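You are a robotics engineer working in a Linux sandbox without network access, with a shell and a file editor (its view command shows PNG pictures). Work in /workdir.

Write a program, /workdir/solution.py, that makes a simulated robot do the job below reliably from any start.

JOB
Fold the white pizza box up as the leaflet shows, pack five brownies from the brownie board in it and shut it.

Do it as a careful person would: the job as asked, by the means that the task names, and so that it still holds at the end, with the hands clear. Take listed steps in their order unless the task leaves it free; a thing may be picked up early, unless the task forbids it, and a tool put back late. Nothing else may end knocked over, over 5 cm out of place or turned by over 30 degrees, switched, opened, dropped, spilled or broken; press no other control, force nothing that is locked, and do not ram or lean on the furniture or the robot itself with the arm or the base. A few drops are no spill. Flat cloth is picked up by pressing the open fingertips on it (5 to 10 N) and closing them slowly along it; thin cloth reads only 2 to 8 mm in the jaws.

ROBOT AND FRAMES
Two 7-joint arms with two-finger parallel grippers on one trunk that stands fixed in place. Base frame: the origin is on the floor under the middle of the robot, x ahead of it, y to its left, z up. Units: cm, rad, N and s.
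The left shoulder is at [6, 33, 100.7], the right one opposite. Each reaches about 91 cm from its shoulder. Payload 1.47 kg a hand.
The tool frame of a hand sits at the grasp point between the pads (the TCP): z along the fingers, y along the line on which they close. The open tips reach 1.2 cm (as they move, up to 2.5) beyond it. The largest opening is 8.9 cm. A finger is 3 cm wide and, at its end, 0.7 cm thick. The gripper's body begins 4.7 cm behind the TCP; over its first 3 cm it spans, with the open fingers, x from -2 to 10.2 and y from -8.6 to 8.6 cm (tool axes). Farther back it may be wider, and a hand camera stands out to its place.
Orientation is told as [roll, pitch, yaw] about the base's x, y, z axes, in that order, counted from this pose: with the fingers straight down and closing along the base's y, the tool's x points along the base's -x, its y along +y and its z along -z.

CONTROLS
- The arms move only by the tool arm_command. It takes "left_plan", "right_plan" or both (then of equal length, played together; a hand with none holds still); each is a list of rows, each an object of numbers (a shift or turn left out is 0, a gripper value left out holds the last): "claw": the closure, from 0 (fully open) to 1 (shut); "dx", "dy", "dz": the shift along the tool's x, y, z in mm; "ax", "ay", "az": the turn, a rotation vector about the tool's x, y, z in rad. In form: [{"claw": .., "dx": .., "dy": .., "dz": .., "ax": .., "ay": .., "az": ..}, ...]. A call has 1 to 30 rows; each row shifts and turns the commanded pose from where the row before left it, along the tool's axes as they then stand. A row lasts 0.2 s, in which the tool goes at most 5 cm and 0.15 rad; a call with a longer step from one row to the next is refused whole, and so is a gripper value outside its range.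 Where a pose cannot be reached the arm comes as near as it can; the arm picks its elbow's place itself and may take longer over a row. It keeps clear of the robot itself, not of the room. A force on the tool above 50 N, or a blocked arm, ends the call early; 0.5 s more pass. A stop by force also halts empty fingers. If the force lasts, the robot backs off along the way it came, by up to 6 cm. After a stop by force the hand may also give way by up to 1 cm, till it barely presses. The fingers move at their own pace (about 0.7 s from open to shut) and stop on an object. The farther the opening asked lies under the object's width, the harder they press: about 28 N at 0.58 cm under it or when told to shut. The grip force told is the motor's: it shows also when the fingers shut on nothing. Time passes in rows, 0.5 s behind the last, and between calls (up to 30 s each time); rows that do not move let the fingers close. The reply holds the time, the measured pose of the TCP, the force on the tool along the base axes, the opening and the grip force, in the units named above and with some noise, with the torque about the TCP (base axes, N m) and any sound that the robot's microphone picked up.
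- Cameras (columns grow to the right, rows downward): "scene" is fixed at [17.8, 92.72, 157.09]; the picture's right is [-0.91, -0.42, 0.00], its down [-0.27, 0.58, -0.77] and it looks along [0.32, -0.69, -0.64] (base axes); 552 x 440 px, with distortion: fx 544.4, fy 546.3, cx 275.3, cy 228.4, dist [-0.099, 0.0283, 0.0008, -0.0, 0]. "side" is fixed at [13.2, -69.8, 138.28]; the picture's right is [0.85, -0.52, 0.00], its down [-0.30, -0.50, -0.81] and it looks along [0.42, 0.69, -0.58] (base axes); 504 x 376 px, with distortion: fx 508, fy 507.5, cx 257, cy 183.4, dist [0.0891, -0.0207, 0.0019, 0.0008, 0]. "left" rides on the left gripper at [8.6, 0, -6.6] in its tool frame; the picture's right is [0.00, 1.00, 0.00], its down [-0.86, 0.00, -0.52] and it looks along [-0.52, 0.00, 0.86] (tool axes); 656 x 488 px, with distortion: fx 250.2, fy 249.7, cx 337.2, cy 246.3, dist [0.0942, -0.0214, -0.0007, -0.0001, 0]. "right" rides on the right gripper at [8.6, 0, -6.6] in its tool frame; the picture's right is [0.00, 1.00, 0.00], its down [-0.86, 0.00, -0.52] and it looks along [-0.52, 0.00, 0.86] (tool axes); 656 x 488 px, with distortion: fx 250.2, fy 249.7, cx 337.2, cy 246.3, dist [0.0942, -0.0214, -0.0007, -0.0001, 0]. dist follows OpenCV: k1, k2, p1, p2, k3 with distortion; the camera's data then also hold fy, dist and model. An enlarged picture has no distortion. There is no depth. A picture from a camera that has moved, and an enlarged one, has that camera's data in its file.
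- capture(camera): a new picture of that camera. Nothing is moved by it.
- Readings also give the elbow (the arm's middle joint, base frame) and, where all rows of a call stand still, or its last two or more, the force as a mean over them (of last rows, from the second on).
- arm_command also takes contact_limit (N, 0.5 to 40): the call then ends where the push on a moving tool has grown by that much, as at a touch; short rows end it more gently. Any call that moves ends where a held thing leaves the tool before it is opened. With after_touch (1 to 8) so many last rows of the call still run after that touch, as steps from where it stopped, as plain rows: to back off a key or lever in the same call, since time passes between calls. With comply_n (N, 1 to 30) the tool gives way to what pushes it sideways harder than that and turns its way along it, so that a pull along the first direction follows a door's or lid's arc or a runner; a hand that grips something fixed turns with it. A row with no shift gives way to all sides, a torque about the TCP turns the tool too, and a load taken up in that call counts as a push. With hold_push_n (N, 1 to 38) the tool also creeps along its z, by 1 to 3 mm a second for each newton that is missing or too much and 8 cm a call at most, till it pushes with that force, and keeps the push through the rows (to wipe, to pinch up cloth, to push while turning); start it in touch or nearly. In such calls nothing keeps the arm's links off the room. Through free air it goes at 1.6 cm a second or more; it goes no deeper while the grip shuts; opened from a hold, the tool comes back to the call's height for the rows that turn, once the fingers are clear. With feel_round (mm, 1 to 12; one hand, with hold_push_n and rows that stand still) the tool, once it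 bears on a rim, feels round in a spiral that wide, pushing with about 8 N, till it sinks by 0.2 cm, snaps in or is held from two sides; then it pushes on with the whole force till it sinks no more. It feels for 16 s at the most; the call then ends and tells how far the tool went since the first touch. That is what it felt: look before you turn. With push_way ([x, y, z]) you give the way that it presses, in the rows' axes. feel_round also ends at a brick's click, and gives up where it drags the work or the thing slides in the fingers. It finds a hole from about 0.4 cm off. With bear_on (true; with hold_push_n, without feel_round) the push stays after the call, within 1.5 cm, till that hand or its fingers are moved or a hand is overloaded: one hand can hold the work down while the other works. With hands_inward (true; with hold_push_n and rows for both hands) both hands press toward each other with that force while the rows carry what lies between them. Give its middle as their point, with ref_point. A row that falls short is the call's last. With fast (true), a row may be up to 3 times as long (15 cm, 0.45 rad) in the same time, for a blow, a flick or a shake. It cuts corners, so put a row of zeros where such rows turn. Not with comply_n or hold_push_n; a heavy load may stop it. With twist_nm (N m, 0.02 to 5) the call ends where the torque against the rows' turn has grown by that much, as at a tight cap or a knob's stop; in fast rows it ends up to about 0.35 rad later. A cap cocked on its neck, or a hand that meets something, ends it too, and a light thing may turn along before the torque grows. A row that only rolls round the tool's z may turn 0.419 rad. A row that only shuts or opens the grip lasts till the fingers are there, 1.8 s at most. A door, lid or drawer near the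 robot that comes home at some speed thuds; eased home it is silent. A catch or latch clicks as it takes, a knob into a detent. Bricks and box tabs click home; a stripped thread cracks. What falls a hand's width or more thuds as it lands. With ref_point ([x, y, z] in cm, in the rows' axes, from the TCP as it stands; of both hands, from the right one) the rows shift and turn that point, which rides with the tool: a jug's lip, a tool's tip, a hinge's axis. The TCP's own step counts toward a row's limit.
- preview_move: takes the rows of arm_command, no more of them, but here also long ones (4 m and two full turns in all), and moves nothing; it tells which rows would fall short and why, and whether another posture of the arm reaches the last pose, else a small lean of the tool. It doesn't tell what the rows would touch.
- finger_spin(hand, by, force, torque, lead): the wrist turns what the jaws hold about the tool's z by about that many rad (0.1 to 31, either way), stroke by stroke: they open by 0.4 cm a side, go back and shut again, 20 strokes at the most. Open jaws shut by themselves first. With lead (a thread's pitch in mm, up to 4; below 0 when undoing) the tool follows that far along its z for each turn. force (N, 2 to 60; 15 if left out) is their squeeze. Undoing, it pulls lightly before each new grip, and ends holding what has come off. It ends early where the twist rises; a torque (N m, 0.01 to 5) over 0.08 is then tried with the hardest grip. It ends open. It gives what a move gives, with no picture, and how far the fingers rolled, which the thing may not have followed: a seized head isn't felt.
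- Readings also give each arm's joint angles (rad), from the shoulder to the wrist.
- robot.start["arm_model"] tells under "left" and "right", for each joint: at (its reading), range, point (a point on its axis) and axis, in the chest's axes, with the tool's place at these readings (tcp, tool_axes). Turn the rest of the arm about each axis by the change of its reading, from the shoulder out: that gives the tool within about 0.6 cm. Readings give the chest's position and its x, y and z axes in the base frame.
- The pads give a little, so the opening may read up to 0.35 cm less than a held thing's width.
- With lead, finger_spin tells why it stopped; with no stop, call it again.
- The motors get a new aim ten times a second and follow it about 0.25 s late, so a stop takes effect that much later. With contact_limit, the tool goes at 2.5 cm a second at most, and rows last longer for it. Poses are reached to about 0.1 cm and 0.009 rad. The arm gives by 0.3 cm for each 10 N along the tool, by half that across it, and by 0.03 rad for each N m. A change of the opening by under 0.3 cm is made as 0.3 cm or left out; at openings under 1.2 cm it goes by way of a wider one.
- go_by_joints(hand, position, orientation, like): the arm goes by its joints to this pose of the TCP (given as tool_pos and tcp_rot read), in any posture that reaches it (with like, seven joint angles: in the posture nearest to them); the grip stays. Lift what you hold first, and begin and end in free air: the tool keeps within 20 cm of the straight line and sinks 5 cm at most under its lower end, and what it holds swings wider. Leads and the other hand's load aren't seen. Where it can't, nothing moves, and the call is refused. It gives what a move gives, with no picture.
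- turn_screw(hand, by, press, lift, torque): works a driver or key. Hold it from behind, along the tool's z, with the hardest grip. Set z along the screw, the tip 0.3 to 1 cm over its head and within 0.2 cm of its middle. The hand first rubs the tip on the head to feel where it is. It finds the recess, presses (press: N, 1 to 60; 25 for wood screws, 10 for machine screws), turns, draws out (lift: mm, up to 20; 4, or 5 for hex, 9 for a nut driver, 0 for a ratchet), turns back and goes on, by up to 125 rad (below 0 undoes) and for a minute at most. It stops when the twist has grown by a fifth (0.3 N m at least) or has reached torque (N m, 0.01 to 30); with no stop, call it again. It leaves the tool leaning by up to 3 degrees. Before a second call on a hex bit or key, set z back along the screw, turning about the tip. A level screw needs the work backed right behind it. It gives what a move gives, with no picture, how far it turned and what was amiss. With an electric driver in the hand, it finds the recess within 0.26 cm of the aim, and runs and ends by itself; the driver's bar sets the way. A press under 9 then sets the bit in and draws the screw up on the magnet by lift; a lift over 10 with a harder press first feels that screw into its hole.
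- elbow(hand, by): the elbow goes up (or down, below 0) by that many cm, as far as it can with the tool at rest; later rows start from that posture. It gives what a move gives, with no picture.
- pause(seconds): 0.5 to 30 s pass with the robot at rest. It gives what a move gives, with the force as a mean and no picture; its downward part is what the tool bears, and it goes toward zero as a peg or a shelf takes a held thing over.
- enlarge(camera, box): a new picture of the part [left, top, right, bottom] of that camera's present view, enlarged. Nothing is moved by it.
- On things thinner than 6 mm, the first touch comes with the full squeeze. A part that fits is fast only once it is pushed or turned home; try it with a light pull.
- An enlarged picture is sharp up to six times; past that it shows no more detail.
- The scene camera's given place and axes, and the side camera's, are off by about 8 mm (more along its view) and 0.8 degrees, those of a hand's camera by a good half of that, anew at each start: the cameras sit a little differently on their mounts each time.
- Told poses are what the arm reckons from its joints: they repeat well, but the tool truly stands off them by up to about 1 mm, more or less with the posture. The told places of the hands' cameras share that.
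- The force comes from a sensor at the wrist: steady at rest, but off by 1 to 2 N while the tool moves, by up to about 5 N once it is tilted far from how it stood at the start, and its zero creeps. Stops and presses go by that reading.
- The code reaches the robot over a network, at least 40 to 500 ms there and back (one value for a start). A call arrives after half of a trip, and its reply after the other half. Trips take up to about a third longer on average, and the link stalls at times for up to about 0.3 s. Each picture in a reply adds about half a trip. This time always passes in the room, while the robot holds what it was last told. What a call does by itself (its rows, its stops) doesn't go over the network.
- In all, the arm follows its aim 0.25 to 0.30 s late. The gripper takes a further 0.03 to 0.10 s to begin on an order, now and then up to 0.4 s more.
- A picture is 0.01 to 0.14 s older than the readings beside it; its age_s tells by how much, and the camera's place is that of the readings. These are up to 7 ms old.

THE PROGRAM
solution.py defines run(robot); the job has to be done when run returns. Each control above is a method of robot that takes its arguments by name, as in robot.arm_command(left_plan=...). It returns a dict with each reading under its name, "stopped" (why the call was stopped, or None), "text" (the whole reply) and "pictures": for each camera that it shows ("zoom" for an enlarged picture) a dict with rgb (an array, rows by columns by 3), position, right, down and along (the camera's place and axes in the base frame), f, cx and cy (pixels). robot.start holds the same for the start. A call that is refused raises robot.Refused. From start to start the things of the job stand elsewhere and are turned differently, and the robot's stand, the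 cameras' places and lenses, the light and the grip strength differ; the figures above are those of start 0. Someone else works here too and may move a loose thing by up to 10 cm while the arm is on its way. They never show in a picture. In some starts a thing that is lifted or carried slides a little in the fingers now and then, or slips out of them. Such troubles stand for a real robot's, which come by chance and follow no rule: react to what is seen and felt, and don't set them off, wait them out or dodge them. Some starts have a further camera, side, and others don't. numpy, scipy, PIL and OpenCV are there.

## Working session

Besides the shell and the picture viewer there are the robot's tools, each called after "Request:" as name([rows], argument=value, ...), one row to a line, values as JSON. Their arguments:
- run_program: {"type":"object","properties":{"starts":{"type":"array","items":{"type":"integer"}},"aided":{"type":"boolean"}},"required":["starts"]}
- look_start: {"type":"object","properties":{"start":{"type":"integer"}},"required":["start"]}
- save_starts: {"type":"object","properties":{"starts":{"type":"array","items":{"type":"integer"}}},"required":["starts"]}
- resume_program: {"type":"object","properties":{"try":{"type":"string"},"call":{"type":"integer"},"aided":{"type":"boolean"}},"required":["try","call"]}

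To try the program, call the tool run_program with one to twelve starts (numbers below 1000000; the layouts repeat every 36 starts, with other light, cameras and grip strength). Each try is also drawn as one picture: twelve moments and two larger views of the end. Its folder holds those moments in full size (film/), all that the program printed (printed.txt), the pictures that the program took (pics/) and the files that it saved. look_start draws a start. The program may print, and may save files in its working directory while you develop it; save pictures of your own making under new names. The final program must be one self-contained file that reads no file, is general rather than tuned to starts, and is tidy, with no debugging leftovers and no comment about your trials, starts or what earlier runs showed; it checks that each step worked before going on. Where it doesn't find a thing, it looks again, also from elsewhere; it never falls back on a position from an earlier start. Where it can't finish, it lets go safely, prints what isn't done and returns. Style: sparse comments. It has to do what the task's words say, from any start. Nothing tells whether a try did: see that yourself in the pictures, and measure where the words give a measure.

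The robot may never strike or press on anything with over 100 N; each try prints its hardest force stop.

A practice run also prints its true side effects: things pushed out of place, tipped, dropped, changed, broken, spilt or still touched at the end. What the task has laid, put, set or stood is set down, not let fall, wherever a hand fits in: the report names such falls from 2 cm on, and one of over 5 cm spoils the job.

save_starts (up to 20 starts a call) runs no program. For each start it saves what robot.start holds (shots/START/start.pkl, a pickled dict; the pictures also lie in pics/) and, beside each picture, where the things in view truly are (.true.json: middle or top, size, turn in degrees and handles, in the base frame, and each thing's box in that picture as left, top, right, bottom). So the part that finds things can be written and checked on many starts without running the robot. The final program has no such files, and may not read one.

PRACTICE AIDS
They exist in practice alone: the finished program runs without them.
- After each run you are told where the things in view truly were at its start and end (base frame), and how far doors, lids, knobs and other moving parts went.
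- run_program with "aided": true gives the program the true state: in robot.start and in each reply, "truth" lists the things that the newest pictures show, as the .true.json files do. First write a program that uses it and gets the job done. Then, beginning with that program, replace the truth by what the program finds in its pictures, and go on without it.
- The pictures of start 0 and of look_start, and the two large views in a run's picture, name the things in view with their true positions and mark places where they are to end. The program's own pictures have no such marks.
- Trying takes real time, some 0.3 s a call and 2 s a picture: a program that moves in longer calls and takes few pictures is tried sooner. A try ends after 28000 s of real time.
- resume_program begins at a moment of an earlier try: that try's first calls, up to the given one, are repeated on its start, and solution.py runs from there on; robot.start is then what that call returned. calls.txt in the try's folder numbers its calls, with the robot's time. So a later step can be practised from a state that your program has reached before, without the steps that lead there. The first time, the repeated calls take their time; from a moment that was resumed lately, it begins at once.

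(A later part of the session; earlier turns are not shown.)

Request:
run_program(starts=[91,69,70,80,87,76,67,84,72,77,86,92], aided=false)

```text
start 91: the program ran to its end; ended at 622 s after 359 calls; force stops 0; side effects: none; picture: runs/080_start91/film.png
truly, at the start (base frame, cm): white pizza box middle [63.3, 17.9, 74.2], turned 5.0 degrees; brownie middle [62.4, -17.5, 75.9], turned 109.0 degrees; white pizza box inside top [63.3, 18.1, 74.3], turned 5.0 degrees; brownie middle [72.6, -22.3, 75.9], turned 104.0 degrees; brownie middle [70.6, -15.2, 75.9], turned 111.0 degrees; brownie middle [55.3, -23.4, 75.9], turned 106.0 degrees; brownie middle [64.4, -24.6, 75.9], turned 102.0 degrees; brownie board middle [63.4, -21.0, 74.5], turned 106.0 degrees; white pizza box left side middle [51.6, 16.9, 74.2], turned to 0.0 degrees (shut 90.0, open 0.0); white pizza box left front ear middle [52.7, 4.7, 74.2], turned to -0.0 degrees (shut 90.0, open 0.0); white pizza box left back ear middle [50.6, 29.0, 74.2], turned to 0.0 degrees (shut 90.0, open 0.0); white pizza box front wall middle [64.4, 5.7, 74.2], turned to -0.0 degrees (shut 90.0, open 0.0); white pizza box back wall middle [62.2, 30.1, 74.2], turned to 0.0 degrees (shut 90.0, open 0.0); white pizza box wall top middle [64.6, 2.8, 74.2], turned to 0.0 degrees (shut 90.0, open 0.0); white pizza box inner wall middle [64.9, 0.0, 74.2], turned to 0.0 degrees (shut 90.0, open 0.0); white pizza box left lid wing middle [50.5, 41.2, 74.2], turned to 0.0 degrees (shut 90.0, open 0.0)
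truly, at the end (base frame, cm): white pizza box middle [52.9, 2.1, 74.1], turned -1.0 degrees; brownie middle [57.8, 6.0, 75.2], turned 90.0 degrees; white pizza box inside top [52.9, 2.2, 74.3], turned -1.0 degrees; brownie middle [52.6, 6.0, 75.2], turned 89.0 degrees; brownie middle [55.2, -0.9, 75.2], turned 90.0 degrees; brownie middle [47.6, 6.0, 75.2], turned 90.0 degrees; brownie middle [49.2, -0.9, 75.2], turned 90.0 degrees; white pizza box wall top middle [52.8, -7.3, 79.3], turned to 81.9 degrees (shut 90.0, open 0.0); white pizza box front wall middle [52.8, -7.6, 76.7], turned to 89.5 degrees (shut 90.0, open 0.0); white pizza box inner wall middle [52.8, -6.9, 76.8], turned to 97.2 degrees (shut 90.0, open 0.0); white pizza box right front ear middle [59.0, -7.3, 76.7], turned to 89.6 degrees (shut 90.0, open 0.0); white pizza box lid flap middle [52.8, -6.5, 76.5], turned to 88.2 degrees (shut 90.0, open 0.0); white pizza box back wall middle [53.0, 11.7, 76.7], turned to 90.0 degrees (shut 90.0, open 0.0); white pizza box right back ear middle [59.3, 11.4, 76.7], turned to 89.6 degrees (shut 90.0, open 0.0); white pizza box left front ear middle [46.5, -7.2, 76.7], turned to 89.6 degrees (shut 90.0, open 0.0); white pizza box left back ear middle [46.7, 11.5, 76.7], turned to 89.6 degrees (shut 90.0, open 0.0)
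truly, parts that move: white pizza box left side turns from 90 (shut) to 0 (open) degrees: 0 at the start, 0 to 141.5 on the way, 89.4 at the end; white pizza box left front ear turns from 90 (shut) to 0 (open) degrees: -0 at the start, -14.3 to 148.7 on the way, 89.6 at the end; white pizza box left back ear turns from 90 (shut) to 0 (open) degrees: 0 at the start, -14.3 to 156 on the way, 89.6 at the end; white pizza box front wall turns from 90 (shut) to 0 (open) degrees: -0 at the start, -0 to 90.6 on the way, 89.5 at the end; white pizza box back wall turns from 90 (shut) to 0 (open) degrees: 0 at the start, -0.5 to 90 on the way, 90 at the end; white pizza box wall top turns from 90 (shut) to 0 (open) degrees: 0 at the start, 0 to 96.3 on the way, 81.9 at the end; white pizza box inner wall turns from 90 (shut) to 0 (open) degrees: 0 at the start, -0.1 to 108.5 on the way, 97.2 at the end; white pizza box left lid wing turns from 90 (shut) to 0 (open) degrees: 0 at the start, 0 to 157.2 on the way, 91.3 at the end
The box is folded, holds five brownies and is shut.

start 69: the program ran to its end; ended at 661 s after 393 calls; force stops 0; side effects: none; picture: runs/080_start69/film.png
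truly, at the start (base frame, cm): white pizza box middle [62.8, -5.1, 74.2], turned 18.0 degrees; brownie middle [56.3, -37.7, 75.9], turned -105.0 degrees; white pizza box inside top [62.7, -5.0, 74.3], turned 18.0 degrees; brownie middle [50.5, -28.0, 75.9], turned -110.0 degrees; brownie middle [48.2, -35.0, 75.9], turned -103.0 degrees; brownie middle [65.5, -36.8, 75.9], turned -108.0 degrees; brownie middle [58.6, -30.6, 75.9], turned -112.0 degrees; white pizza box left back ear middle [47.8, 2.7, 74.2], turned to -0.0 degrees (shut 90.0, open 0.0); white pizza box left lid wing middle [44.9, 14.5, 74.1], turned to 0.0 degrees (shut 90.0, open 0.0); white pizza box back wall middle [58.9, 6.5, 74.2], turned to -0.1 degrees (shut 90.0, open 0.0); white pizza box left side middle [51.7, -8.8, 74.2], turned to -0.0 degrees (shut 90.0, open 0.0); white pizza box lid middle [55.2, 17.6, 74.1], turned to 0.1 degrees (shut 90.0, open 0.0); brownie board middle [57.4, -34.2, 74.5], turned -108.0 degrees; white pizza box lid flap middle [51.7, 28.3, 74.1], turned to -0.0 degrees (shut 90.0, open 0.0); white pizza box right back ear middle [70.0, 10.1, 74.2], turned to -0.0 degrees (shut 90.0, open 0.0); white pizza box right lid wing middle [65.3, 21.3, 74.1], turned to 0.0 degrees (shut 90.0, open 0.0)
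truly, at the end (base frame, cm): white pizza box middle [50.1, 0.9, 74.1], turned -1.0 degrees; brownie middle [55.0, 4.6, 75.2], turned -91.0 degrees; white pizza box inside top [50.1, 1.0, 74.3], turned -1.0 degrees; brownie middle [50.1, 4.7, 75.2], turned 179.0 degrees; brownie middle [52.9, -2.2, 75.2], turned -91.0 degrees; brownie middle [46.1, 4.6, 75.2], turned -91.0 degrees; brownie middle [46.8, -2.1, 75.2], turned -90.0 degrees; white pizza box wall top middle [50.0, -8.5, 79.3], turned to 83.6 degrees (shut 90.0, open 0.0); white pizza box front wall middle [50.0, -8.8, 76.7], turned to 89.5 degrees (shut 90.0, open 0.0); white pizza box right front ear middle [56.2, -8.6, 76.7], turned to 89.6 degrees (shut 90.0, open 0.0); white pizza box inner wall middle [50.0, -8.2, 76.8], turned to 96.8 degrees (shut 90.0, open 0.0); white pizza box lid flap middle [50.0, -7.7, 76.5], turned to 84.6 degrees (shut 90.0, open 0.0); white pizza box back wall middle [50.3, 10.6, 76.7], turned to 88.3 degrees (shut 90.0, open 0.0); white pizza box right back ear middle [56.6, 10.1, 76.7], turned to 89.5 degrees (shut 90.0, open 0.0); white pizza box left front ear middle [43.8, -8.4, 76.7], turned to 89.6 degrees (shut 90.0, open 0.0); white pizza box left back ear middle [44.0, 10.3, 76.7], turned to 89.5 degrees (shut 90.0, open 0.0)
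truly, parts that move: white pizza box left back ear turns from 90 (shut) to 0 (open) degrees: -0 at the start, -17.5 to 164.2 on the way, 89.5 at the end; white pizza box left lid wing turns from 90 (shut) to 0 (open) degrees: 0 at the start, 0 to 162.7 on the way, 94.5 at the end; white pizza box back wall turns from 90 (shut) to 0 (open) degrees: -0.1 at the start, -0.4 to 88.3 on the way, 88.3 at the end; white pizza box left side turns from 90 (shut) to 0 (open) degrees: -0 at the start, -0 to 142.5 on the way, 89.5 at the end; white pizza box lid turns from 90 (shut) to 0 (open) degrees: 0.1 at the start, -1.2 to 93.8 on the way, 93.8 at the end; white pizza box lid flap turns from 90 (shut) to 0 (open) degrees: -0 at the start, -0 to 108.5 on the way, 84.6 at the end; white pizza box right back ear turns from 90 (shut) to 0 (open) degrees: -0 at the start, -10.2 to 146.8 on the way, 89.5 at the end; white pizza box right lid wing turns from 90 (shut) to 0 (open) degrees: 0 at the start, 0 to 160.6 on the way, 93.3 at the end
The box is folded, holds five brownies and is shut.

start 70: the program ran to its end; ended at 752 s after 381 calls; force stops 0; side effects: none; picture: runs/080_start70/film.png
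truly, at the start (base frame, cm): white pizza box middle [62.3, 1.8, 74.2], turned 10.0 degrees; brownie middle [63.8, -35.6, 75.9], turned 86.0 degrees; white pizza box inside top [62.2, 1.9, 74.3], turned 10.0 degrees; brownie middle [72.3, -35.7, 75.9], turned 87.0 degrees; brownie middle [72.4, -28.3, 75.9], turned 95.0 degrees; brownie middle [55.4, -31.8, 75.9], turned 89.0 degrees; brownie middle [63.9, -28.2, 75.9], turned 92.0 degrees; white pizza box left side middle [50.7, -0.3, 74.2], turned to -0.0 degrees (shut 90.0, open 0.0); white pizza box left back ear middle [48.6, 11.7, 74.2], turned to -0.0 degrees (shut 90.0, open 0.0); white pizza box left front ear middle [52.9, -12.4, 74.2], turned to 0.0 degrees (shut 90.0, open 0.0); white pizza box back wall middle [60.1, 13.8, 74.2], turned to -0.1 degrees (shut 90.0, open 0.0); white pizza box left lid wing middle [47.5, 23.8, 74.1], turned to 0.0 degrees (shut 90.0, open 0.0); white pizza box front wall middle [64.4, -10.3, 74.2], turned to 0.0 degrees (shut 90.0, open 0.0); white pizza box lid middle [58.1, 25.3, 74.1], turned to 0.1 degrees (shut 90.0, open 0.0); white pizza box wall top middle [64.9, -13.1, 74.2], turned to 0.0 degrees (shut 90.0, open 0.0); white pizza box inner wall middle [65.4, -15.9, 74.1], turned to 0.0 degrees (shut 90.0, open 0.0)
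truly, at the end (base frame, cm): white pizza box middle [54.4, 0.8, 74.1], turned -2.0 degrees; brownie middle [58.8, 4.4, 75.2], turned 88.0 degrees; white pizza box inside top [54.4, 1.0, 74.3], turned -2.0 degrees; brownie middle [54.4, 4.5, 75.2], turned 88.0 degrees; brownie middle [57.0, -2.4, 75.2], turned 88.0 degrees; brownie middle [49.4, 4.8, 75.2], turned 88.0 degrees; brownie middle [51.1, -2.1, 75.2], turned 88.0 degrees; white pizza box wall top middle [54.1, -8.5, 79.3], turned to 82.1 degrees (shut 90.0, open 0.0); white pizza box front wall middle [54.1, -8.8, 76.7], turned to 89.5 degrees (shut 90.0, open 0.0); white pizza box inner wall middle [54.1, -8.1, 76.8], turned to 97.1 degrees (shut 90.0, open 0.0); white pizza box right front ear middle [60.4, -8.7, 76.7], turned to 89.6 degrees (shut 90.0, open 0.0); white pizza box back wall middle [54.8, 10.6, 76.7], turned to 87.7 degrees (shut 90.0, open 0.0); white pizza box lid flap middle [54.2, -7.7, 76.5], turned to 85.4 degrees (shut 90.0, open 0.0); white pizza box right back ear middle [61.0, 9.9, 76.7], turned to 90.6 degrees (shut 90.0, open 0.0); white pizza box left front ear middle [47.9, -8.3, 76.7], turned to 89.6 degrees (shut 90.0, open 0.0); white pizza box left back ear middle [48.4, 10.4, 76.7], turned to 89.5 degrees (shut 90.0, open 0.0)
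truly, parts that move: white pizza box left side turns from 90 (shut) to 0 (open) degrees: -0 at the start, -0 to 142.3 on the way, 89.6 at the end; white pizza box left back ear turns from 90 (shut) to 0 (open) degrees: -0 at the start, -17 to 164.4 on the way, 89.5 at the end; white pizza box left front ear turns from 90 (shut) to 0 (open) degrees: 0 at the start, -17 to 149.6 on the way, 89.6 at the end; white pizza box back wall turns from 90 (shut) to 0 (open) degrees: -0.1 at the start, -0.5 to 87.7 on the way, 87.7 at the end; white pizza box left lid wing turns from 90 (shut) to 0 (open) degrees: 0 at the start, 0 to 159.7 on the way, 93 at the end; white pizza box front wall turns from 90 (shut) to 0 (open) degrees: 0 at the start, 0 to 90.7 on the way, 89.5 at the end; white pizza box lid turns from 90 (shut) to 0 (open) degrees: 0.1 at the start, -1.2 to 94.3 on the way, 94.3 at the end; white pizza box wall top turns from 90 (shut) to 0 (open) degrees: 0 at the start, 0 to 97.4 on the way, 82.1 at the end
The box is folded, holds five brownies and is shut.

start 80: the program ran to its end; ended at 666 s after 379 calls; force stops 0; side effects: none; picture: runs/080_start80/film.png
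truly, at the start (base frame, cm): white pizza box middle [57.4, 0.9, 74.1], turned 27.0 degrees; brownie middle [69.8, -30.1, 75.9], turned 106.0 degrees; white pizza box inside top [57.4, 1.1, 74.3], turned 27.0 degrees; brownie middle [52.5, -31.9, 75.9], turned 108.0 degrees; brownie middle [59.5, -25.7, 75.9], turned 111.0 degrees; brownie middle [67.5, -23.1, 75.9], turned 113.0 degrees; brownie middle [61.8, -32.8, 75.9], turned 104.0 degrees; white pizza box left back ear middle [41.5, 6.4, 74.1], turned to 0.0 degrees (shut 90.0, open 0.0); white pizza box left lid wing middle [36.8, 17.6, 74.1], turned to 0.0 degrees (shut 90.0, open 0.0); white pizza box left side middle [47.0, -4.4, 74.1], turned to 0.0 degrees (shut 90.0, open 0.0); white pizza box back wall middle [51.8, 11.8, 74.1], turned to -0.0 degrees (shut 90.0, open 0.0); white pizza box lid middle [46.5, 22.2, 74.1], turned to 0.0 degrees (shut 90.0, open 0.0); white pizza box left front ear middle [52.7, -15.3, 74.1], turned to -0.0 degrees (shut 90.0, open 0.0); brownie board middle [60.6, -29.3, 74.5], turned 108.0 degrees; white pizza box right back ear middle [62.2, 17.1, 74.1], turned to 0.0 degrees (shut 90.0, open 0.0); white pizza box lid flap middle [41.3, 32.2, 74.1], turned to 0.0 degrees (shut 90.0, open 0.0)
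truly, at the end (base frame, cm): white pizza box middle [49.0, 0.7, 74.1], turned 0.0 degrees; brownie middle [53.8, 4.5, 75.2], turned 90.0 degrees; white pizza box inside top [49.0, 0.8, 74.3], turned 0.0 degrees; brownie middle [48.9, 4.4, 75.2], turned 90.0 degrees; brownie middle [51.7, -2.3, 75.2], turned 90.0 degrees; brownie middle [44.3, 4.4, 75.2], turned 90.0 degrees; brownie middle [45.8, -2.3, 75.2], turned 90.0 degrees; white pizza box wall top middle [48.9, -8.7, 79.3], turned to 82.2 degrees (shut 90.0, open 0.0); white pizza box front wall middle [48.9, -9.0, 76.7], turned to 89.5 degrees (shut 90.0, open 0.0); white pizza box inner wall middle [48.9, -8.3, 76.8], turned to 97.0 degrees (shut 90.0, open 0.0); white pizza box right front ear middle [55.2, -8.7, 76.7], turned to 89.6 degrees (shut 90.0, open 0.0); white pizza box lid flap middle [48.9, -7.9, 76.5], turned to 87.5 degrees (shut 90.0, open 0.0); white pizza box back wall middle [49.0, 10.4, 76.7], turned to 89.4 degrees (shut 90.0, open 0.0); white pizza box right back ear middle [55.3, 9.9, 76.7], turned to 91.0 degrees (shut 90.0, open 0.0); white pizza box left front ear middle [42.7, -8.7, 76.7], turned to 89.6 degrees (shut 90.0, open 0.0); white pizza box left back ear middle [42.7, 10.0, 76.7], turned to 89.6 degrees (shut 90.0, open 0.0)
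truly, parts that move: white pizza box left back ear turns from 90 (shut) to 0 (open) degrees: 0 at the start, -19.3 to 155.7 on the way, 89.6 at the end; white pizza box left lid wing turns from 90 (shut) to 0 (open) degrees: 0 at the start, 0 to 159.9 on the way, 92.9 at the end; white pizza box left side turns from 90 (shut) to 0 (open) degrees: 0 at the start, 0 to 143.2 on the way, 89.5 at the end; white pizza box back wall turns from 90 (shut) to 0 (open) degrees: -0 at the start, -0.4 to 89.4 on the way, 89.4 at the end; white pizza box lid turns from 90 (shut) to 0 (open) degrees: 0 at the start, -1.3 to 92.6 on the way, 92.6 at the end; white pizza box left front ear turns from 90 (shut) to 0 (open) degrees: -0 at the start, -19.4 to 148 on the way, 89.6 at the end; white pizza box right back ear turns from 90 (shut) to 0 (open) degrees: 0 at the start, -8.2 to 156.3 on the way, 91 at the end; white pizza box lid flap turns from 90 (shut) to 0 (open) degrees: 0 at the start, 0 to 108.2 on the way, 87.5 at the end
The box is folded, holds five brownies and is shut.

start 87: the program ran to its end; ended at 701 s after 366 calls; force stops 0; side effects: none; picture: runs/080_start87/film.png
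truly, at the start (base frame, cm): white pizza box middle [58.3, 2.5, 74.1], turned -8.0 degrees; brownie middle [79.0, -31.3, 75.9], turned -88.0 degrees; white pizza box inside top [58.4, 2.7, 74.3], turned -8.0 degrees; brownie middle [70.3, -27.9, 75.9], turned -92.0 degrees; brownie middle [61.8, -28.2, 75.9], turned -90.0 degrees; brownie middle [62.1, -35.6, 75.9], turned -83.0 degrees; brownie middle [70.6, -35.3, 75.9], turned -85.0 degrees; white pizza box left side middle [46.7, 4.1, 74.1], turned to 0.0 degrees (shut 90.0, open 0.0); white pizza box left back ear middle [48.4, 16.2, 74.1], turned to 0.0 degrees (shut 90.0, open 0.0); white pizza box inner wall middle [55.9, -15.2, 74.1], turned to 0.0 degrees (shut 90.0, open 0.0); white pizza box back wall middle [60.0, 14.7, 74.1], turned to -0.0 degrees (shut 90.0, open 0.0); white pizza box wall top middle [56.3, -12.4, 74.1], turned to -0.0 degrees (shut 90.0, open 0.0); white pizza box left front ear middle [45.1, -8.0, 74.1], turned to -0.0 degrees (shut 90.0, open 0.0); white pizza box left lid wing middle [51.0, 28.0, 74.1], turned to 0.0 degrees (shut 90.0, open 0.0); white pizza box front wall middle [56.7, -9.6, 74.1], turned to -0.0 degrees (shut 90.0, open 0.0); brownie board middle [70.5, -31.6, 74.5], turned -88.0 degrees
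truly, at the end (base frame, cm): white pizza box middle [54.1, 1.2, 74.1], turned -1.0 degrees; brownie middle [58.9, 5.0, 75.2], turned -91.0 degrees; white pizza box inside top [54.1, 1.4, 74.3], turned -1.0 degrees; brownie middle [54.0, 5.1, 75.2], turned -91.0 degrees; brownie middle [56.9, -1.7, 75.2], turned -91.0 degrees; brownie middle [49.7, 5.1, 75.2], turned -91.0 degrees; white pizza box wall top middle [53.9, -8.1, 79.3], turned to 82.5 degrees (shut 90.0, open 0.0); white pizza box front wall middle [53.9, -8.5, 76.7], turned to 89.5 degrees (shut 90.0, open 0.0); white pizza box right front ear middle [60.1, -8.3, 76.7], turned to 89.6 degrees (shut 90.0, open 0.0); white pizza box inner wall middle [53.9, -7.8, 76.8], turned to 96.7 degrees (shut 90.0, open 0.0); white pizza box back wall middle [54.2, 11.0, 76.7], turned to 87.7 degrees (shut 90.0, open 0.0); white pizza box lid flap middle [53.9, -7.3, 76.5], turned to 85.4 degrees (shut 90.0, open 0.0); white pizza box right back ear middle [60.5, 10.4, 76.7], turned to 89.5 degrees (shut 90.0, open 0.0); white pizza box left front ear middle [47.7, -8.0, 76.7], turned to 89.6 degrees (shut 90.0, open 0.0); white pizza box left back ear middle [47.9, 10.6, 76.7], turned to 90.8 degrees (shut 90.0, open 0.0); white pizza box lid middle [54.1, 1.9, 78.9], turned to 94.3 degrees (shut 90.0, open 0.0)
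truly, parts that move: white pizza box left side turns from 90 (shut) to 0 (open) degrees: 0 at the start, 0 to 142.4 on the way, 89.6 at the end; white pizza box left back ear turns from 90 (shut) to 0 (open) degrees: 0 at the start, -17.2 to 157.6 on the way, 90.8 at the end; white pizza box inner wall turns from 90 (shut) to 0 (open) degrees: 0 at the start, -0.1 to 109.3 on the way, 96.7 at the end; white pizza box back wall turns from 90 (shut) to 0 (open) degrees: -0 at the start, -0.3 to 87.7 on the way, 87.7 at the end; white pizza box wall top turns from 90 (shut) to 0 (open) degrees: -0 at the start, -0 to 97.2 on the way, 82.5 at the end; white pizza box left front ear turns from 90 (shut) to 0 (open) degrees: -0 at the start, -17.2 to 148 on the way, 89.6 at the end; white pizza box left lid wing turns from 90 (shut) to 0 (open) degrees: 0 at the start, 0 to 160.8 on the way, 93.5 at the end; white pizza box front wall turns from 90 (shut) to 0 (open) degrees: -0 at the start, -0 to 90.7 on the way, 89.5 at the end
The box is folded, holds five brownies and is shut.

start 76: the program ran to its end; ended at 479 s after 234 calls; force stops 1, the hardest at 58 N; side effects: none; picture: runs/080_start76/film.png
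truly, at the start (base frame, cm): white pizza box middle [49.7, 8.9, 74.2], turned -5.0 degrees; brownie middle [58.5, -36.3, 75.9], turned 85.0 degrees; white pizza box inside top [49.7, 9.0, 74.3], turned -5.0 degrees; brownie middle [50.1, -35.8, 75.9], turned 83.0 degrees; brownie middle [59.0, -28.9, 75.9], turned 92.0 degrees; brownie middle [41.8, -31.6, 75.9], turned 87.0 degrees; brownie middle [50.5, -28.4, 75.9], turned 89.0 degrees; white pizza box front wall middle [48.5, -3.3, 74.2], turned to 0.0 degrees (shut 90.0, open 0.0); white pizza box wall top middle [48.3, -6.2, 74.2], turned to 0.0 degrees (shut 90.0, open 0.0); white pizza box inner wall middle [48.0, -9.0, 74.1], turned to 0.0 degrees (shut 90.0, open 0.0); white pizza box left front ear middle [36.9, -2.3, 74.2], turned to 0.0 degrees (shut 90.0, open 0.0); white pizza box left side middle [38.0, 9.9, 74.2], turned to -0.0 degrees (shut 90.0, open 0.0); white pizza box right front ear middle [60.2, -4.4, 74.2], turned to 0.0 degrees (shut 90.0, open 0.0); white pizza box right side middle [61.3, 7.8, 74.2], turned to -0.0 degrees (shut 90.0, open 0.0); white pizza box back wall middle [50.8, 21.0, 74.2], turned to -0.1 degrees (shut 90.0, open 0.0); brownie board middle [50.3, -32.1, 74.5], turned 87.0 degrees
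truly, at the end (base frame, cm): white pizza box middle [52.5, 9.7, 74.2], turned -6.0 degrees; brownie middle [58.5, -36.3, 75.9], turned 85.0 degrees; white pizza box inside top [52.5, 9.9, 74.3], turned -6.0 degrees; brownie middle [50.1, -35.8, 75.9], turned 83.0 degrees; brownie middle [59.0, -28.9, 75.9], turned 92.0 degrees; brownie middle [41.8, -31.6, 75.9], turned 87.0 degrees; brownie middle [50.5, -28.4, 75.9], turned 89.0 degrees; white pizza box right back ear middle [59.8, 18.2, 76.8], turned to 91.6 degrees (shut 90.0, open 0.0); white pizza box back wall middle [53.8, 21.9, 74.1], turned to -0.0 degrees (shut 90.0, open 0.0); white pizza box left back ear middle [47.1, 19.3, 76.8], turned to 97.0 degrees (shut 90.0, open 0.0); white pizza box right side middle [61.6, 8.7, 76.7], turned to 88.8 degrees (shut 90.0, open 0.0); white pizza box left lid wing middle [46.5, 34.8, 76.2], turned to 92.3 degrees (shut 90.0, open 0.0); white pizza box lid middle [55.0, 33.5, 74.1], turned to -0.0 degrees (shut 90.0, open 0.0); white pizza box right lid wing middle [65.7, 32.7, 74.2], turned to 0.1 degrees (shut 90.0, open 0.0); white pizza box left side middle [43.3, 10.7, 76.7], turned to 88.8 degrees (shut 90.0, open 0.0); white pizza box wall top middle [51.5, 0.4, 79.3], turned to 81.8 degrees (shut 90.0, open 0.0)
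truly, parts that move: white pizza box front wall turns from 90 (shut) to 0 (open) degrees: 0 at the start, -0.1 to 90.6 on the way, 89.5 at the end; white pizza box wall top turns from 90 (shut) to 0 (open) degrees: 0 at the start, 0 to 97.3 on the way, 81.8 at the end; white pizza box inner wall turns from 90 (shut) to 0 (open) degrees: 0 at the start, -0.2 to 105.9 on the way, 97.4 at the end; white pizza box left front ear turns from 90 (shut) to 0 (open) degrees: 0 at the start, -12.6 to 148.4 on the way, 89.6 at the end; white pizza box left side turns from 90 (shut) to 0 (open) degrees: -0 at the start, -0 to 140.6 on the way, 88.8 at the end; white pizza box right front ear turns from 90 (shut) to 0 (open) degrees: 0 at the start, -7.5 to 150 on the way, 89.6 at the end; white pizza box right side turns from 90 (shut) to 0 (open) degrees: -0 at the start, -0 to 138.2 on the way, 88.8 at the end; white pizza box back wall turns from 90 (shut) to 0 (open) degrees: -0.1 at the start, -0.6 to -0 on the way, -0 at the end
fold the back ears in: stopped in row 7 (left hand): the force on the tool passed its limit at 58 N (the readings are from after the stop)
fold the near wing up: a place could not be reached
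Stopped: a place could not be reached. Not done: near wing up, far wing up, back wall up, pack five brownies, shut the lid

start 67: the program ran to its end; ended at 221 s after 116 calls; force stops 0; side effects: none; picture: runs/080_start67/film.png
truly, at the start (base frame, cm): white pizza box middle [46.2, 9.4, 74.1], turned -25.0 degrees; brownie middle [61.0, -28.1, 75.9], turned -98.0 degrees; white pizza box inside top [46.3, 9.5, 74.3], turned -25.0 degrees; brownie middle [44.7, -21.9, 75.9], turned -101.0 degrees; brownie middle [52.0, -30.5, 75.9], turned -96.0 degrees; brownie middle [43.6, -29.2, 75.9], turned -93.0 degrees; brownie middle [53.1, -23.2, 75.9], turned -102.0 degrees; white pizza box front wall middle [41.2, -1.8, 74.1], turned to -0.0 degrees (shut 90.0, open 0.0); white pizza box left side middle [35.6, 14.2, 74.1], turned to 0.0 degrees (shut 90.0, open 0.0); white pizza box right side middle [56.9, 4.5, 74.1], turned to 0.0 degrees (shut 90.0, open 0.0); white pizza box back wall middle [51.3, 20.5, 74.1], turned to -0.0 degrees (shut 90.0, open 0.0); white pizza box wall top middle [40.0, -4.4, 74.1], turned to -0.0 degrees (shut 90.0, open 0.0); white pizza box left front ear middle [30.5, 3.1, 74.1], turned to -0.0 degrees (shut 90.0, open 0.0); white pizza box right front ear middle [51.8, -6.6, 74.1], turned to -0.0 degrees (shut 90.0, open 0.0); white pizza box inner wall middle [38.8, -7.0, 74.1], turned to 0.0 degrees (shut 90.0, open 0.0); white pizza box left back ear middle [40.6, 25.3, 74.1], turned to 0.0 degrees (shut 90.0, open 0.0)
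truly, at the end (base frame, cm): white pizza box middle [49.5, 11.1, 74.2], turned -2.0 degrees; brownie middle [61.0, -28.1, 75.9], turned -98.0 degrees; white pizza box inside top [49.5, 11.3, 74.3], turned -2.0 degrees; brownie middle [44.7, -21.9, 75.9], turned -101.0 degrees; brownie middle [52.0, -30.5, 75.9], turned -96.0 degrees; brownie middle [43.6, -29.2, 75.9], turned -93.0 degrees; brownie middle [53.1, -23.2, 75.9], turned -102.0 degrees; white pizza box right front ear middle [56.0, 1.5, 77.2], turned to 86.8 degrees (shut 90.0, open 0.0); white pizza box left front ear middle [42.7, 1.8, 77.1], turned to 86.2 degrees (shut 90.0, open 0.0); white pizza box front wall middle [49.2, -1.1, 74.1], turned to -0.0 degrees (shut 90.0, open 0.0); white pizza box wall top middle [49.1, -4.0, 74.2], turned to 1.6 degrees (shut 90.0, open 0.0); white pizza box inner wall middle [49.1, -6.8, 74.7], turned to 10.7 degrees (shut 90.0, open 0.0); white pizza box right side middle [59.1, 10.9, 76.7], turned to 80.3 degrees (shut 90.0, open 0.0); white pizza box left side middle [40.0, 11.4, 76.7], turned to 82.0 degrees (shut 90.0, open 0.0); brownie board middle [52.6, -26.8, 74.5], turned -98.0 degrees; white pizza box right back ear middle [59.5, 23.0, 76.7], turned to -0.7 degrees (shut 90.0, open 0.0)
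truly, parts that move: white pizza box front wall turns from 90 (shut) to 0 (open) degrees: -0 at the start, -0 to 0.2 on the way, -0 at the end; white pizza box left side turns from 90 (shut) to 0 (open) degrees: 0 at the start, 0 to 142.5 on the way, 82 at the end; white pizza box right side turns from 90 (shut) to 0 (open) degrees: 0 at the start, 0 to 139.5 on the way, 80.3 at the end; white pizza box back wall turns from 90 (shut) to 0 (open) degrees: -0 at the start, -0.3 to -0 on the way, -0 at the end; white pizza box wall top turns from 90 (shut) to 0 (open) degrees: -0 at the start, -0 to 15.1 on the way, 1.6 at the end; white pizza box left front ear turns from 90 (shut) to 0 (open) degrees: -0 at the start, -17.4 to 150 on the way, 86.2 at the end; white pizza box right front ear turns from 90 (shut) to 0 (open) degrees: -0 at the start, -10.1 to 149.4 on the way, 86.8 at the end; white pizza box inner wall turns from 90 (shut) to 0 (open) degrees: 0 at the start, -0.1 to 29.3 on the way, 10.7 at the end
Stopped: 0 is not a number from 0.5 to 30. Not done: edge of the front up, front wall up and locked, make room for the lid, back ears in, flap up, near wing up, far wing up, back wall up, pack five brownies, shut the lid

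start 84: the program ran to its end; ended at 667 s after 395 calls; force stops 0; side effects: none; picture: runs/080_start84/film.png
truly, at the start (base frame, cm): white pizza box middle [54.1, -1.5, 74.2], turned 1.0 degrees; brownie middle [54.0, -29.5, 76.0], turned -101.0 degrees; white pizza box inside top [54.1, -1.3, 74.3], turned 1.0 degrees; brownie middle [55.8, -22.4, 76.2], turned -108.0 degrees; brownie middle [45.8, -27.5, 76.1], turned -99.0 degrees; brownie middle [47.5, -20.4, 76.2], turned -106.0 degrees; brownie middle [63.1, -28.0, 76.1], turned -104.0 degrees; white pizza box left side middle [42.4, -1.8, 74.2], turned to 0.0 degrees (shut 90.0, open 0.0); white pizza box left back ear middle [42.1, 10.4, 74.1], turned to 0.0 degrees (shut 90.0, open 0.0); white pizza box back wall middle [53.8, 10.7, 74.2], turned to 0.0 degrees (shut 90.0, open 0.0); white pizza box left front ear middle [42.7, -14.0, 74.2], turned to -0.0 degrees (shut 90.0, open 0.0); white pizza box front wall middle [54.4, -13.7, 74.2], turned to 0.0 degrees (shut 90.0, open 0.0); white pizza box wall top middle [54.5, -16.6, 74.2], turned to -0.0 degrees (shut 90.0, open 0.0); white pizza box right side middle [65.8, -1.2, 74.2], turned to -0.0 degrees (shut 90.0, open 0.0); white pizza box inner wall middle [54.6, -19.5, 74.2], turned to -0.0 degrees (shut 90.0, open 0.0); white pizza box right back ear middle [65.5, 11.0, 74.2], turned to 0.0 degrees (shut 90.0, open 0.0)
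truly, at the end (base frame, cm): white pizza box middle [49.4, 0.8, 74.1], turned -1.0 degrees; brownie middle [54.2, 4.6, 75.2], turned -91.0 degrees; white pizza box inside top [49.4, 1.0, 74.3], turned -1.0 degrees; brownie middle [49.2, 4.5, 75.2], turned -91.0 degrees; brownie middle [52.1, -2.2, 75.2], turned -91.0 degrees; brownie middle [45.0, 4.6, 75.2], turned -91.0 degrees; brownie middle [46.1, -2.2, 75.2], turned -91.0 degrees; white pizza box wall top middle [49.2, -8.5, 79.3], turned to 82.4 degrees (shut 90.0, open 0.0); white pizza box front wall middle [49.2, -8.9, 76.7], turned to 89.5 degrees (shut 90.0, open 0.0); white pizza box inner wall middle [49.2, -8.2, 76.8], turned to 96.8 degrees (shut 90.0, open 0.0); white pizza box right front ear middle [55.4, -8.6, 76.7], turned to 89.6 degrees (shut 90.0, open 0.0); white pizza box lid flap middle [49.2, -7.8, 76.5], turned to 87.6 degrees (shut 90.0, open 0.0); white pizza box back wall middle [49.6, 10.5, 76.7], turned to 89.6 degrees (shut 90.0, open 0.0); white pizza box right back ear middle [55.9, 10.0, 76.7], turned to 89.6 degrees (shut 90.0, open 0.0); white pizza box left front ear middle [42.9, -8.4, 76.7], turned to 89.6 degrees (shut 90.0, open 0.0); white pizza box left back ear middle [43.3, 10.3, 76.7], turned to 89.6 degrees (shut 90.0, open 0.0)
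truly, parts that move: white pizza box left side turns from 90 (shut) to 0 (open) degrees: 0 at the start, 0 to 142.4 on the way, 89.5 at the end; white pizza box left back ear turns from 90 (shut) to 0 (open) degrees: 0 at the start, -17.2 to 157.9 on the way, 89.6 at the end; white pizza box back wall turns from 90 (shut) to 0 (open) degrees: 0 at the start, -1 to 89.6 on the way, 89.6 at the end; white pizza box left front ear turns from 90 (shut) to 0 (open) degrees: -0 at the start, -17.3 to 148 on the way, 89.6 at the end; white pizza box front wall turns from 90 (shut) to 0 (open) degrees: 0 at the start, 0 to 90.7 on the way, 89.5 at the end; white pizza box wall top turns from 90 (shut) to 0 (open) degrees: -0 at the start, -0 to 96.7 on the way, 82.4 at the end; white pizza box right side turns from 90 (shut) to 0 (open) degrees: -0 at the start, -0 to 140 on the way, 89.5 at the end; white pizza box inner wall turns from 90 (shut) to 0 (open) degrees: -0 at the start, -0.1 to 107 on the way, 96.8 at the end
The box is folded, holds five brownies and is shut.

start 72: the program ran to its end; ended at 692 s after 382 calls; force stops 0; side effects: none; picture: runs/080_start72/film.png
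truly, at the start (base frame, cm): white pizza box middle [52.9, -4.7, 74.2], turned -4.0 degrees; brownie middle [63.2, -29.8, 76.1], turned 69.0 degrees; white pizza box inside top [53.0, -4.6, 74.3], turned -4.0 degrees; brownie middle [52.3, -32.7, 76.1], turned 60.0 degrees; brownie middle [46.3, -25.7, 76.2], turned 64.0 degrees; brownie middle [59.9, -36.4, 76.0], turned 62.0 degrees; brownie middle [55.5, -26.2, 76.2], turned 67.0 degrees; white pizza box left side middle [41.3, -3.9, 74.2], turned to -0.0 degrees (shut 90.0, open 0.0); white pizza box left back ear middle [42.2, 8.3, 74.1], turned to 0.0 degrees (shut 90.0, open 0.0); white pizza box back wall middle [53.8, 7.5, 74.1], turned to 0.0 degrees (shut 90.0, open 0.0); white pizza box left front ear middle [40.4, -16.1, 74.2], turned to -0.0 degrees (shut 90.0, open 0.0); white pizza box front wall middle [52.0, -16.9, 74.2], turned to 0.0 degrees (shut 90.0, open 0.0); white pizza box right side middle [64.6, -5.6, 74.2], turned to 0.0 degrees (shut 90.0, open 0.0); white pizza box left lid wing middle [44.0, 20.2, 74.1], turned to 0.0 degrees (shut 90.0, open 0.0); white pizza box right back ear middle [65.5, 6.6, 74.1], turned to 0.0 degrees (shut 90.0, open 0.0); white pizza box lid middle [54.7, 19.1, 74.1], turned to 0.0 degrees (shut 90.0, open 0.0)
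truly, at the end (base frame, cm): white pizza box middle [44.4, 0.8, 74.1], turned 0.0 degrees; brownie middle [49.1, 4.6, 75.2], turned 90.0 degrees; white pizza box inside top [44.4, 1.0, 74.3], turned 0.0 degrees; brownie middle [44.3, 4.6, 75.2], turned 90.0 degrees; brownie middle [47.3, -2.2, 75.2], turned 90.0 degrees; brownie middle [39.7, 4.6, 75.2], turned 90.0 degrees; brownie middle [41.2, -2.1, 75.2], turned 90.0 degrees; white pizza box wall top middle [44.4, -8.6, 79.3], turned to 82.4 degrees (shut 90.0, open 0.0); white pizza box front wall middle [44.4, -8.9, 76.7], turned to 89.5 degrees (shut 90.0, open 0.0); white pizza box right front ear middle [50.6, -8.6, 76.7], turned to 89.6 degrees (shut 90.0, open 0.0); white pizza box inner wall middle [44.4, -8.2, 76.8], turned to 96.8 degrees (shut 90.0, open 0.0); white pizza box lid flap middle [44.4, -7.7, 76.5], turned to 85.4 degrees (shut 90.0, open 0.0); white pizza box back wall middle [44.5, 10.6, 76.7], turned to 87.7 degrees (shut 90.0, open 0.0); white pizza box right back ear middle [50.8, 10.1, 76.7], turned to 89.5 degrees (shut 90.0, open 0.0); white pizza box left front ear middle [38.1, -8.5, 76.7], turned to 89.6 degrees (shut 90.0, open 0.0); white pizza box left back ear middle [38.1, 10.2, 76.7], turned to 89.6 degrees (shut 90.0, open 0.0)
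truly, parts that move: white pizza box left side turns from 90 (shut) to 0 (open) degrees: -0 at the start, -0 to 140.3 on the way, 89.6 at the end; white pizza box left back ear turns from 90 (shut) to 0 (open) degrees: 0 at the start, -11.9 to 155 on the way, 89.6 at the end; white pizza box back wall turns from 90 (shut) to 0 (open) degrees: 0 at the start, -0.9 to 89.7 on the way, 87.7 at the end; white pizza box left front ear turns from 90 (shut) to 0 (open) degrees: -0 at the start, -11.9 to 148.9 on the way, 89.6 at the end; white pizza box front wall turns from 90 (shut) to 0 (open) degrees: 0 at the start, 0 to 90.6 on the way, 89.5 at the end; white pizza box right side turns from 90 (shut) to 0 (open) degrees: 0 at the start, 0 to 138.7 on the way, 89.6 at the end; white pizza box left lid wing turns from 90 (shut) to 0 (open) degrees: 0 at the start, 0 to 160.6 on the way, 93.5 at the end; white pizza box right back ear turns from 90 (shut) to 0 (open) degrees: 0 at the start, -8.6 to 152.7 on the way, 89.5 at the end
The box is folded, holds five brownies and is shut.

start 77: the program ran to its end; ended at 783 s after 408 calls; force stops 0; side effects: none; picture: runs/080_start77/film.png
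truly, at the start (base frame, cm): white pizza box middle [55.4, -5.9, 74.2], turned 33.0 degrees; brownie middle [72.6, -35.0, 76.1], turned -103.0 degrees; white pizza box inside top [55.3, -5.8, 74.3], turned 33.0 degrees; brownie middle [63.5, -36.8, 76.0], turned -100.0 degrees; brownie middle [56.8, -27.8, 76.2], turned -105.0 degrees; brownie middle [65.1, -29.6, 76.2], turned -106.0 degrees; brownie middle [55.2, -35.0, 76.0], turned -97.0 degrees; white pizza box back wall middle [48.7, 4.3, 74.2], turned to 0.0 degrees (shut 90.0, open 0.0); white pizza box left back ear middle [38.9, -2.2, 74.2], turned to 0.0 degrees (shut 90.0, open 0.0); white pizza box left side middle [45.6, -12.4, 74.2], turned to 0.1 degrees (shut 90.0, open 0.0); white pizza box lid middle [42.2, 14.0, 74.2], turned to -0.0 degrees (shut 90.0, open 0.0); white pizza box left lid wing middle [33.1, 8.4, 74.1], turned to 0.0 degrees (shut 90.0, open 0.0); white pizza box right back ear middle [58.5, 10.7, 74.2], turned to 0.0 degrees (shut 90.0, open 0.0); white pizza box right side middle [65.2, 0.5, 74.2], turned to -0.0 degrees (shut 90.0, open 0.0); white pizza box front wall middle [62.2, -16.1, 74.2], turned to -0.0 degrees (shut 90.0, open 0.0); white pizza box left front ear middle [52.4, -22.6, 74.2], turned to -0.1 degrees (shut 90.0, open 0.0)
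truly, at the end (base frame, cm): white pizza box middle [50.6, 0.6, 74.1], turned -3.0 degrees; brownie middle [55.7, 4.0, 75.2], turned -93.0 degrees; white pizza box inside top [50.6, 0.7, 74.3], turned -3.0 degrees; brownie middle [50.6, 4.3, 75.2], turned -93.0 degrees; brownie middle [53.3, -2.7, 75.2], turned -93.0 degrees; brownie middle [45.8, 4.4, 75.2], turned -93.0 degrees; brownie middle [47.2, -2.4, 75.2], turned -92.0 degrees; white pizza box wall top middle [50.1, -8.8, 79.3], turned to 82.6 degrees (shut 90.0, open 0.0); white pizza box front wall middle [50.1, -9.1, 76.7], turned to 89.5 degrees (shut 90.0, open 0.0); white pizza box inner wall middle [50.1, -8.4, 76.8], turned to 96.6 degrees (shut 90.0, open 0.0); white pizza box right front ear middle [56.3, -9.1, 76.7], turned to 89.6 degrees (shut 90.0, open 0.0); white pizza box lid flap middle [50.2, -8.0, 76.5], turned to 85.7 degrees (shut 90.0, open 0.0); white pizza box back wall middle [51.1, 10.3, 76.7], turned to 87.9 degrees (shut 90.0, open 0.0); white pizza box right back ear middle [57.4, 9.6, 76.7], turned to 89.5 degrees (shut 90.0, open 0.0); white pizza box left front ear middle [43.9, -8.5, 76.7], turned to 89.6 degrees (shut 90.0, open 0.0); white pizza box left back ear middle [44.7, 10.2, 76.7], turned to 89.5 degrees (shut 90.0, open 0.0)
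truly, parts that move: white pizza box back wall turns from 90 (shut) to 0 (open) degrees: 0 at the start, -0.4 to 87.9 on the way, 87.9 at the end; white pizza box left back ear turns from 90 (shut) to 0 (open) degrees: 0 at the start, -14.6 to 164.7 on the way, 89.5 at the end; white pizza box left side turns from 90 (shut) to 0 (open) degrees: 0.1 at the start, 0.1 to 141.6 on the way, 89.6 at the end; white pizza box lid turns from 90 (shut) to 0 (open) degrees: -0 at the start, -1.3 to 94.1 on the way, 94.1 at the end; white pizza box left lid wing turns from 90 (shut) to 0 (open) degrees: 0 at the start, 0 to 155.3 on the way, 90.5 at the end; white pizza box right back ear turns from 90 (shut) to 0 (open) degrees: 0 at the start, -7 to 149.6 on the way, 89.5 at the end; white pizza box right side turns from 90 (shut) to 0 (open) degrees: -0 at the start, -0 to 138 on the way, 89.7 at the end; white pizza box front wall turns from 90 (shut) to 0 (open) degrees: -0 at the start, -0.1 to 90.8 on the way, 89.5 at the end
The box is folded, holds five brownies and is shut.

start 86: the program ran to its end; ended at 721 s after 366 calls; force stops 0; side effects: none; picture: runs/080_start86/film.png
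truly, at the start (base frame, cm): white pizza box middle [55.3, -6.8, 74.2], turned -1.0 degrees; brownie middle [71.7, -37.5, 76.0], turned -113.0 degrees; white pizza box inside top [55.3, -6.6, 74.3], turned -1.0 degrees; brownie middle [65.2, -30.8, 76.1], turned -116.0 degrees; brownie middle [57.4, -27.6, 76.2], turned -115.0 degrees; brownie middle [54.5, -34.3, 76.1], turned -107.0 degrees; brownie middle [62.4, -37.6, 76.0], turned -110.0 degrees; white pizza box left side middle [43.5, -6.6, 74.2], turned to -0.0 degrees (shut 90.0, open 0.0); brownie board middle [63.8, -34.2, 74.7], turned -113.0 degrees; white pizza box left back ear middle [43.8, 5.6, 74.2], turned to 0.0 degrees (shut 90.0, open 0.0); white pizza box inner wall middle [55.0, -24.7, 74.1], turned to -0.0 degrees (shut 90.0, open 0.0); white pizza box left front ear middle [43.4, -18.8, 74.2], turned to -0.0 degrees (shut 90.0, open 0.0); white pizza box wall top middle [55.0, -21.9, 74.2], turned to -0.0 degrees (shut 90.0, open 0.0); white pizza box back wall middle [55.5, 5.5, 74.2], turned to 0.0 degrees (shut 90.0, open 0.0); white pizza box front wall middle [55.1, -19.0, 74.2], turned to 0.0 degrees (shut 90.0, open 0.0); white pizza box left lid wing middle [44.9, 17.7, 74.2], turned to 0.0 degrees (shut 90.0, open 0.0)
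truly, at the end (base frame, cm): white pizza box middle [49.0, 1.3, 74.1], turned 0.0 degrees; brownie middle [53.8, 5.1, 75.2], turned -90.0 degrees; white pizza box inside top [49.0, 1.5, 74.3], turned 0.0 degrees; brownie middle [48.8, 5.2, 75.2], turned -90.0 degrees; brownie middle [51.8, -1.6, 75.2], turned -90.0 degrees; brownie middle [43.9, 5.2, 75.2], turned -90.0 degrees; brownie middle [45.8, -1.5, 75.2], turned -90.0 degrees; white pizza box wall top middle [49.0, -8.1, 79.3], turned to 82.1 degrees (shut 90.0, open 0.0); white pizza box front wall middle [49.0, -8.4, 76.7], turned to 89.5 degrees (shut 90.0, open 0.0); white pizza box inner wall middle [49.0, -7.7, 76.8], turned to 97.0 degrees (shut 90.0, open 0.0); white pizza box right front ear middle [55.2, -8.1, 76.7], turned to 89.6 degrees (shut 90.0, open 0.0); white pizza box lid flap middle [49.0, -7.3, 76.5], turned to 88.1 degrees (shut 90.0, open 0.0); white pizza box back wall middle [49.0, 11.0, 76.7], turned to 89.9 degrees (shut 90.0, open 0.0); white pizza box right back ear middle [55.3, 10.6, 76.7], turned to 89.6 degrees (shut 90.0, open 0.0); white pizza box left front ear middle [42.7, -8.1, 76.7], turned to 89.6 degrees (shut 90.0, open 0.0); white pizza box left back ear middle [42.6, 10.6, 76.7], turned to 89.6 degrees (shut 90.0, open 0.0)
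truly, parts that move: white pizza box left side turns from 90 (shut) to 0 (open) degrees: -0 at the start, -0 to 143 on the way, 89.4 at the end; white pizza box left back ear turns from 90 (shut) to 0 (open) degrees: 0 at the start, -18.9 to 154.8 on the way, 89.6 at the end; white pizza box inner wall turns from 90 (shut) to 0 (open) degrees: -0 at the start, -0.1 to 108.5 on the way, 97 at the end; white pizza box left front ear turns from 90 (shut) to 0 (open) degrees: -0 at the start, -18.9 to 149.6 on the way, 89.6 at the end; white pizza box wall top turns from 90 (shut) to 0 (open) degrees: -0 at the start, -0 to 96.7 on the way, 82.1 at the end; white pizza box back wall turns from 90 (shut) to 0 (open) degrees: 0 at the start, -0.6 to 89.9 on the way, 89.9 at the end; white pizza box front wall turns from 90 (shut) to 0 (open) degrees: 0 at the start, 0 to 90.7 on the way, 89.5 at the end; white pizza box left lid wing turns from 90 (shut) to 0 (open) degrees: 0 at the start, 0 to 161.8 on the way, 94.5 at the end
The box is folded, holds five brownies and is shut.

start 92: the program ran to its end; ended at 827 s after 408 calls; force stops 0; side effects: none; picture: runs/080_start92/film.png
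truly, at the start (base frame, cm): white pizza box middle [61.0, -10.7, 74.2], turned 7.0 degrees; brownie middle [75.6, -36.5, 76.1], turned -93.0 degrees; white pizza box inside top [61.0, -10.5, 74.3], turned 7.0 degrees; brownie middle [67.8, -28.5, 76.2], turned -98.0 degrees; brownie middle [76.3, -29.2, 76.2], turned -99.0 degrees; brownie middle [84.4, -33.6, 76.0], turned -95.0 degrees; brownie middle [67.1, -35.7, 76.2], turned -90.0 degrees; white pizza box left back ear middle [48.0, 0.1, 74.2], turned to -0.0 degrees (shut 90.0, open 0.0); white pizza box back wall middle [59.6, 1.5, 74.2], turned to 0.0 degrees (shut 90.0, open 0.0); white pizza box left side middle [49.3, -12.0, 74.2], turned to -0.0 degrees (shut 90.0, open 0.0); white pizza box left lid wing middle [47.6, 12.2, 74.2], turned to -0.0 degrees (shut 90.0, open 0.0); white pizza box lid middle [58.3, 13.1, 74.2], turned to 0.0 degrees (shut 90.0, open 0.0); white pizza box left front ear middle [50.7, -24.2, 74.2], turned to -0.0 degrees (shut 90.0, open 0.0); white pizza box right back ear middle [71.2, 2.7, 74.2], turned to -0.0 degrees (shut 90.0, open 0.0); white pizza box right side middle [72.6, -9.3, 74.2], turned to 0.0 degrees (shut 90.0, open 0.0); white pizza box right lid wing middle [68.9, 14.7, 74.2], turned to 0.0 degrees (shut 90.0, open 0.0)
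truly, at the end (base frame, cm): white pizza box middle [53.4, 1.3, 74.1], turned -1.0 degrees; brownie middle [58.2, 4.9, 75.2], turned -91.0 degrees; white pizza box inside top [53.4, 1.4, 74.3], turned -1.0 degrees; brownie middle [53.1, 5.0, 75.2], turned -91.0 degrees; brownie middle [56.0, -1.8, 75.2], turned -91.0 degrees; brownie middle [48.6, 5.0, 75.2], turned -91.0 degrees; brownie middle [49.0, -1.6, 75.2], turned -91.0 degrees; white pizza box wall top middle [53.2, -8.1, 79.3], turned to 81.8 degrees (shut 90.0, open 0.0); white pizza box front wall middle [53.2, -8.4, 76.7], turned to 89.5 degrees (shut 90.0, open 0.0); white pizza box inner wall middle [53.2, -7.7, 76.8], turned to 97.4 degrees (shut 90.0, open 0.0); white pizza box right front ear middle [59.4, -8.2, 76.7], turned to 89.6 degrees (shut 90.0, open 0.0); white pizza box back wall middle [53.6, 11.0, 76.7], turned to 87.7 degrees (shut 90.0, open 0.0); white pizza box lid flap middle [53.2, -7.3, 76.5], turned to 85.3 degrees (shut 90.0, open 0.0); white pizza box right back ear middle [59.9, 10.5, 76.7], turned to 89.6 degrees (shut 90.0, open 0.0); white pizza box left front ear middle [46.9, -8.0, 76.7], turned to 89.6 degrees (shut 90.0, open 0.0); white pizza box left back ear middle [47.2, 10.7, 76.7], turned to 90.4 degrees (shut 90.0, open 0.0)
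truly, parts that move: white pizza box left back ear turns from 90 (shut) to 0 (open) degrees: -0 at the start, -14.8 to 157.4 on the way, 90.4 at the end; white pizza box back wall turns from 90 (shut) to 0 (open) degrees: 0 at the start, -0.5 to 87.7 on the way, 87.7 at the end; white pizza box left side turns from 90 (shut) to 0 (open) degrees: -0 at the start, -0 to 141.7 on the way, 89.6 at the end; white pizza box left lid wing turns from 90 (shut) to 0 (open) degrees: -0 at the start, -0 to 157.8 on the way, 91.9 at the end; white pizza box lid turns from 90 (shut) to 0 (open) degrees: 0 at the start, -1.3 to 94.4 on the way, 94.4 at the end; white pizza box left front ear turns from 90 (shut) to 0 (open) degrees: -0 at the start, -14.8 to 146.8 on the way, 89.6 at the end; white pizza box right back ear turns from 90 (shut) to 0 (open) degrees: -0 at the start, -7.7 to 154.6 on the way, 89.6 at the end; white pizza box right side turns from 90 (shut) to 0 (open) degrees: 0 at the start, 0 to 138.3 on the way, 89.6 at the end
move the box to a free place: there is no room for the fingers on the board
pack a brownie: the brownie is not in the fingers
The box is folded, holds five brownies and is shut.
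```

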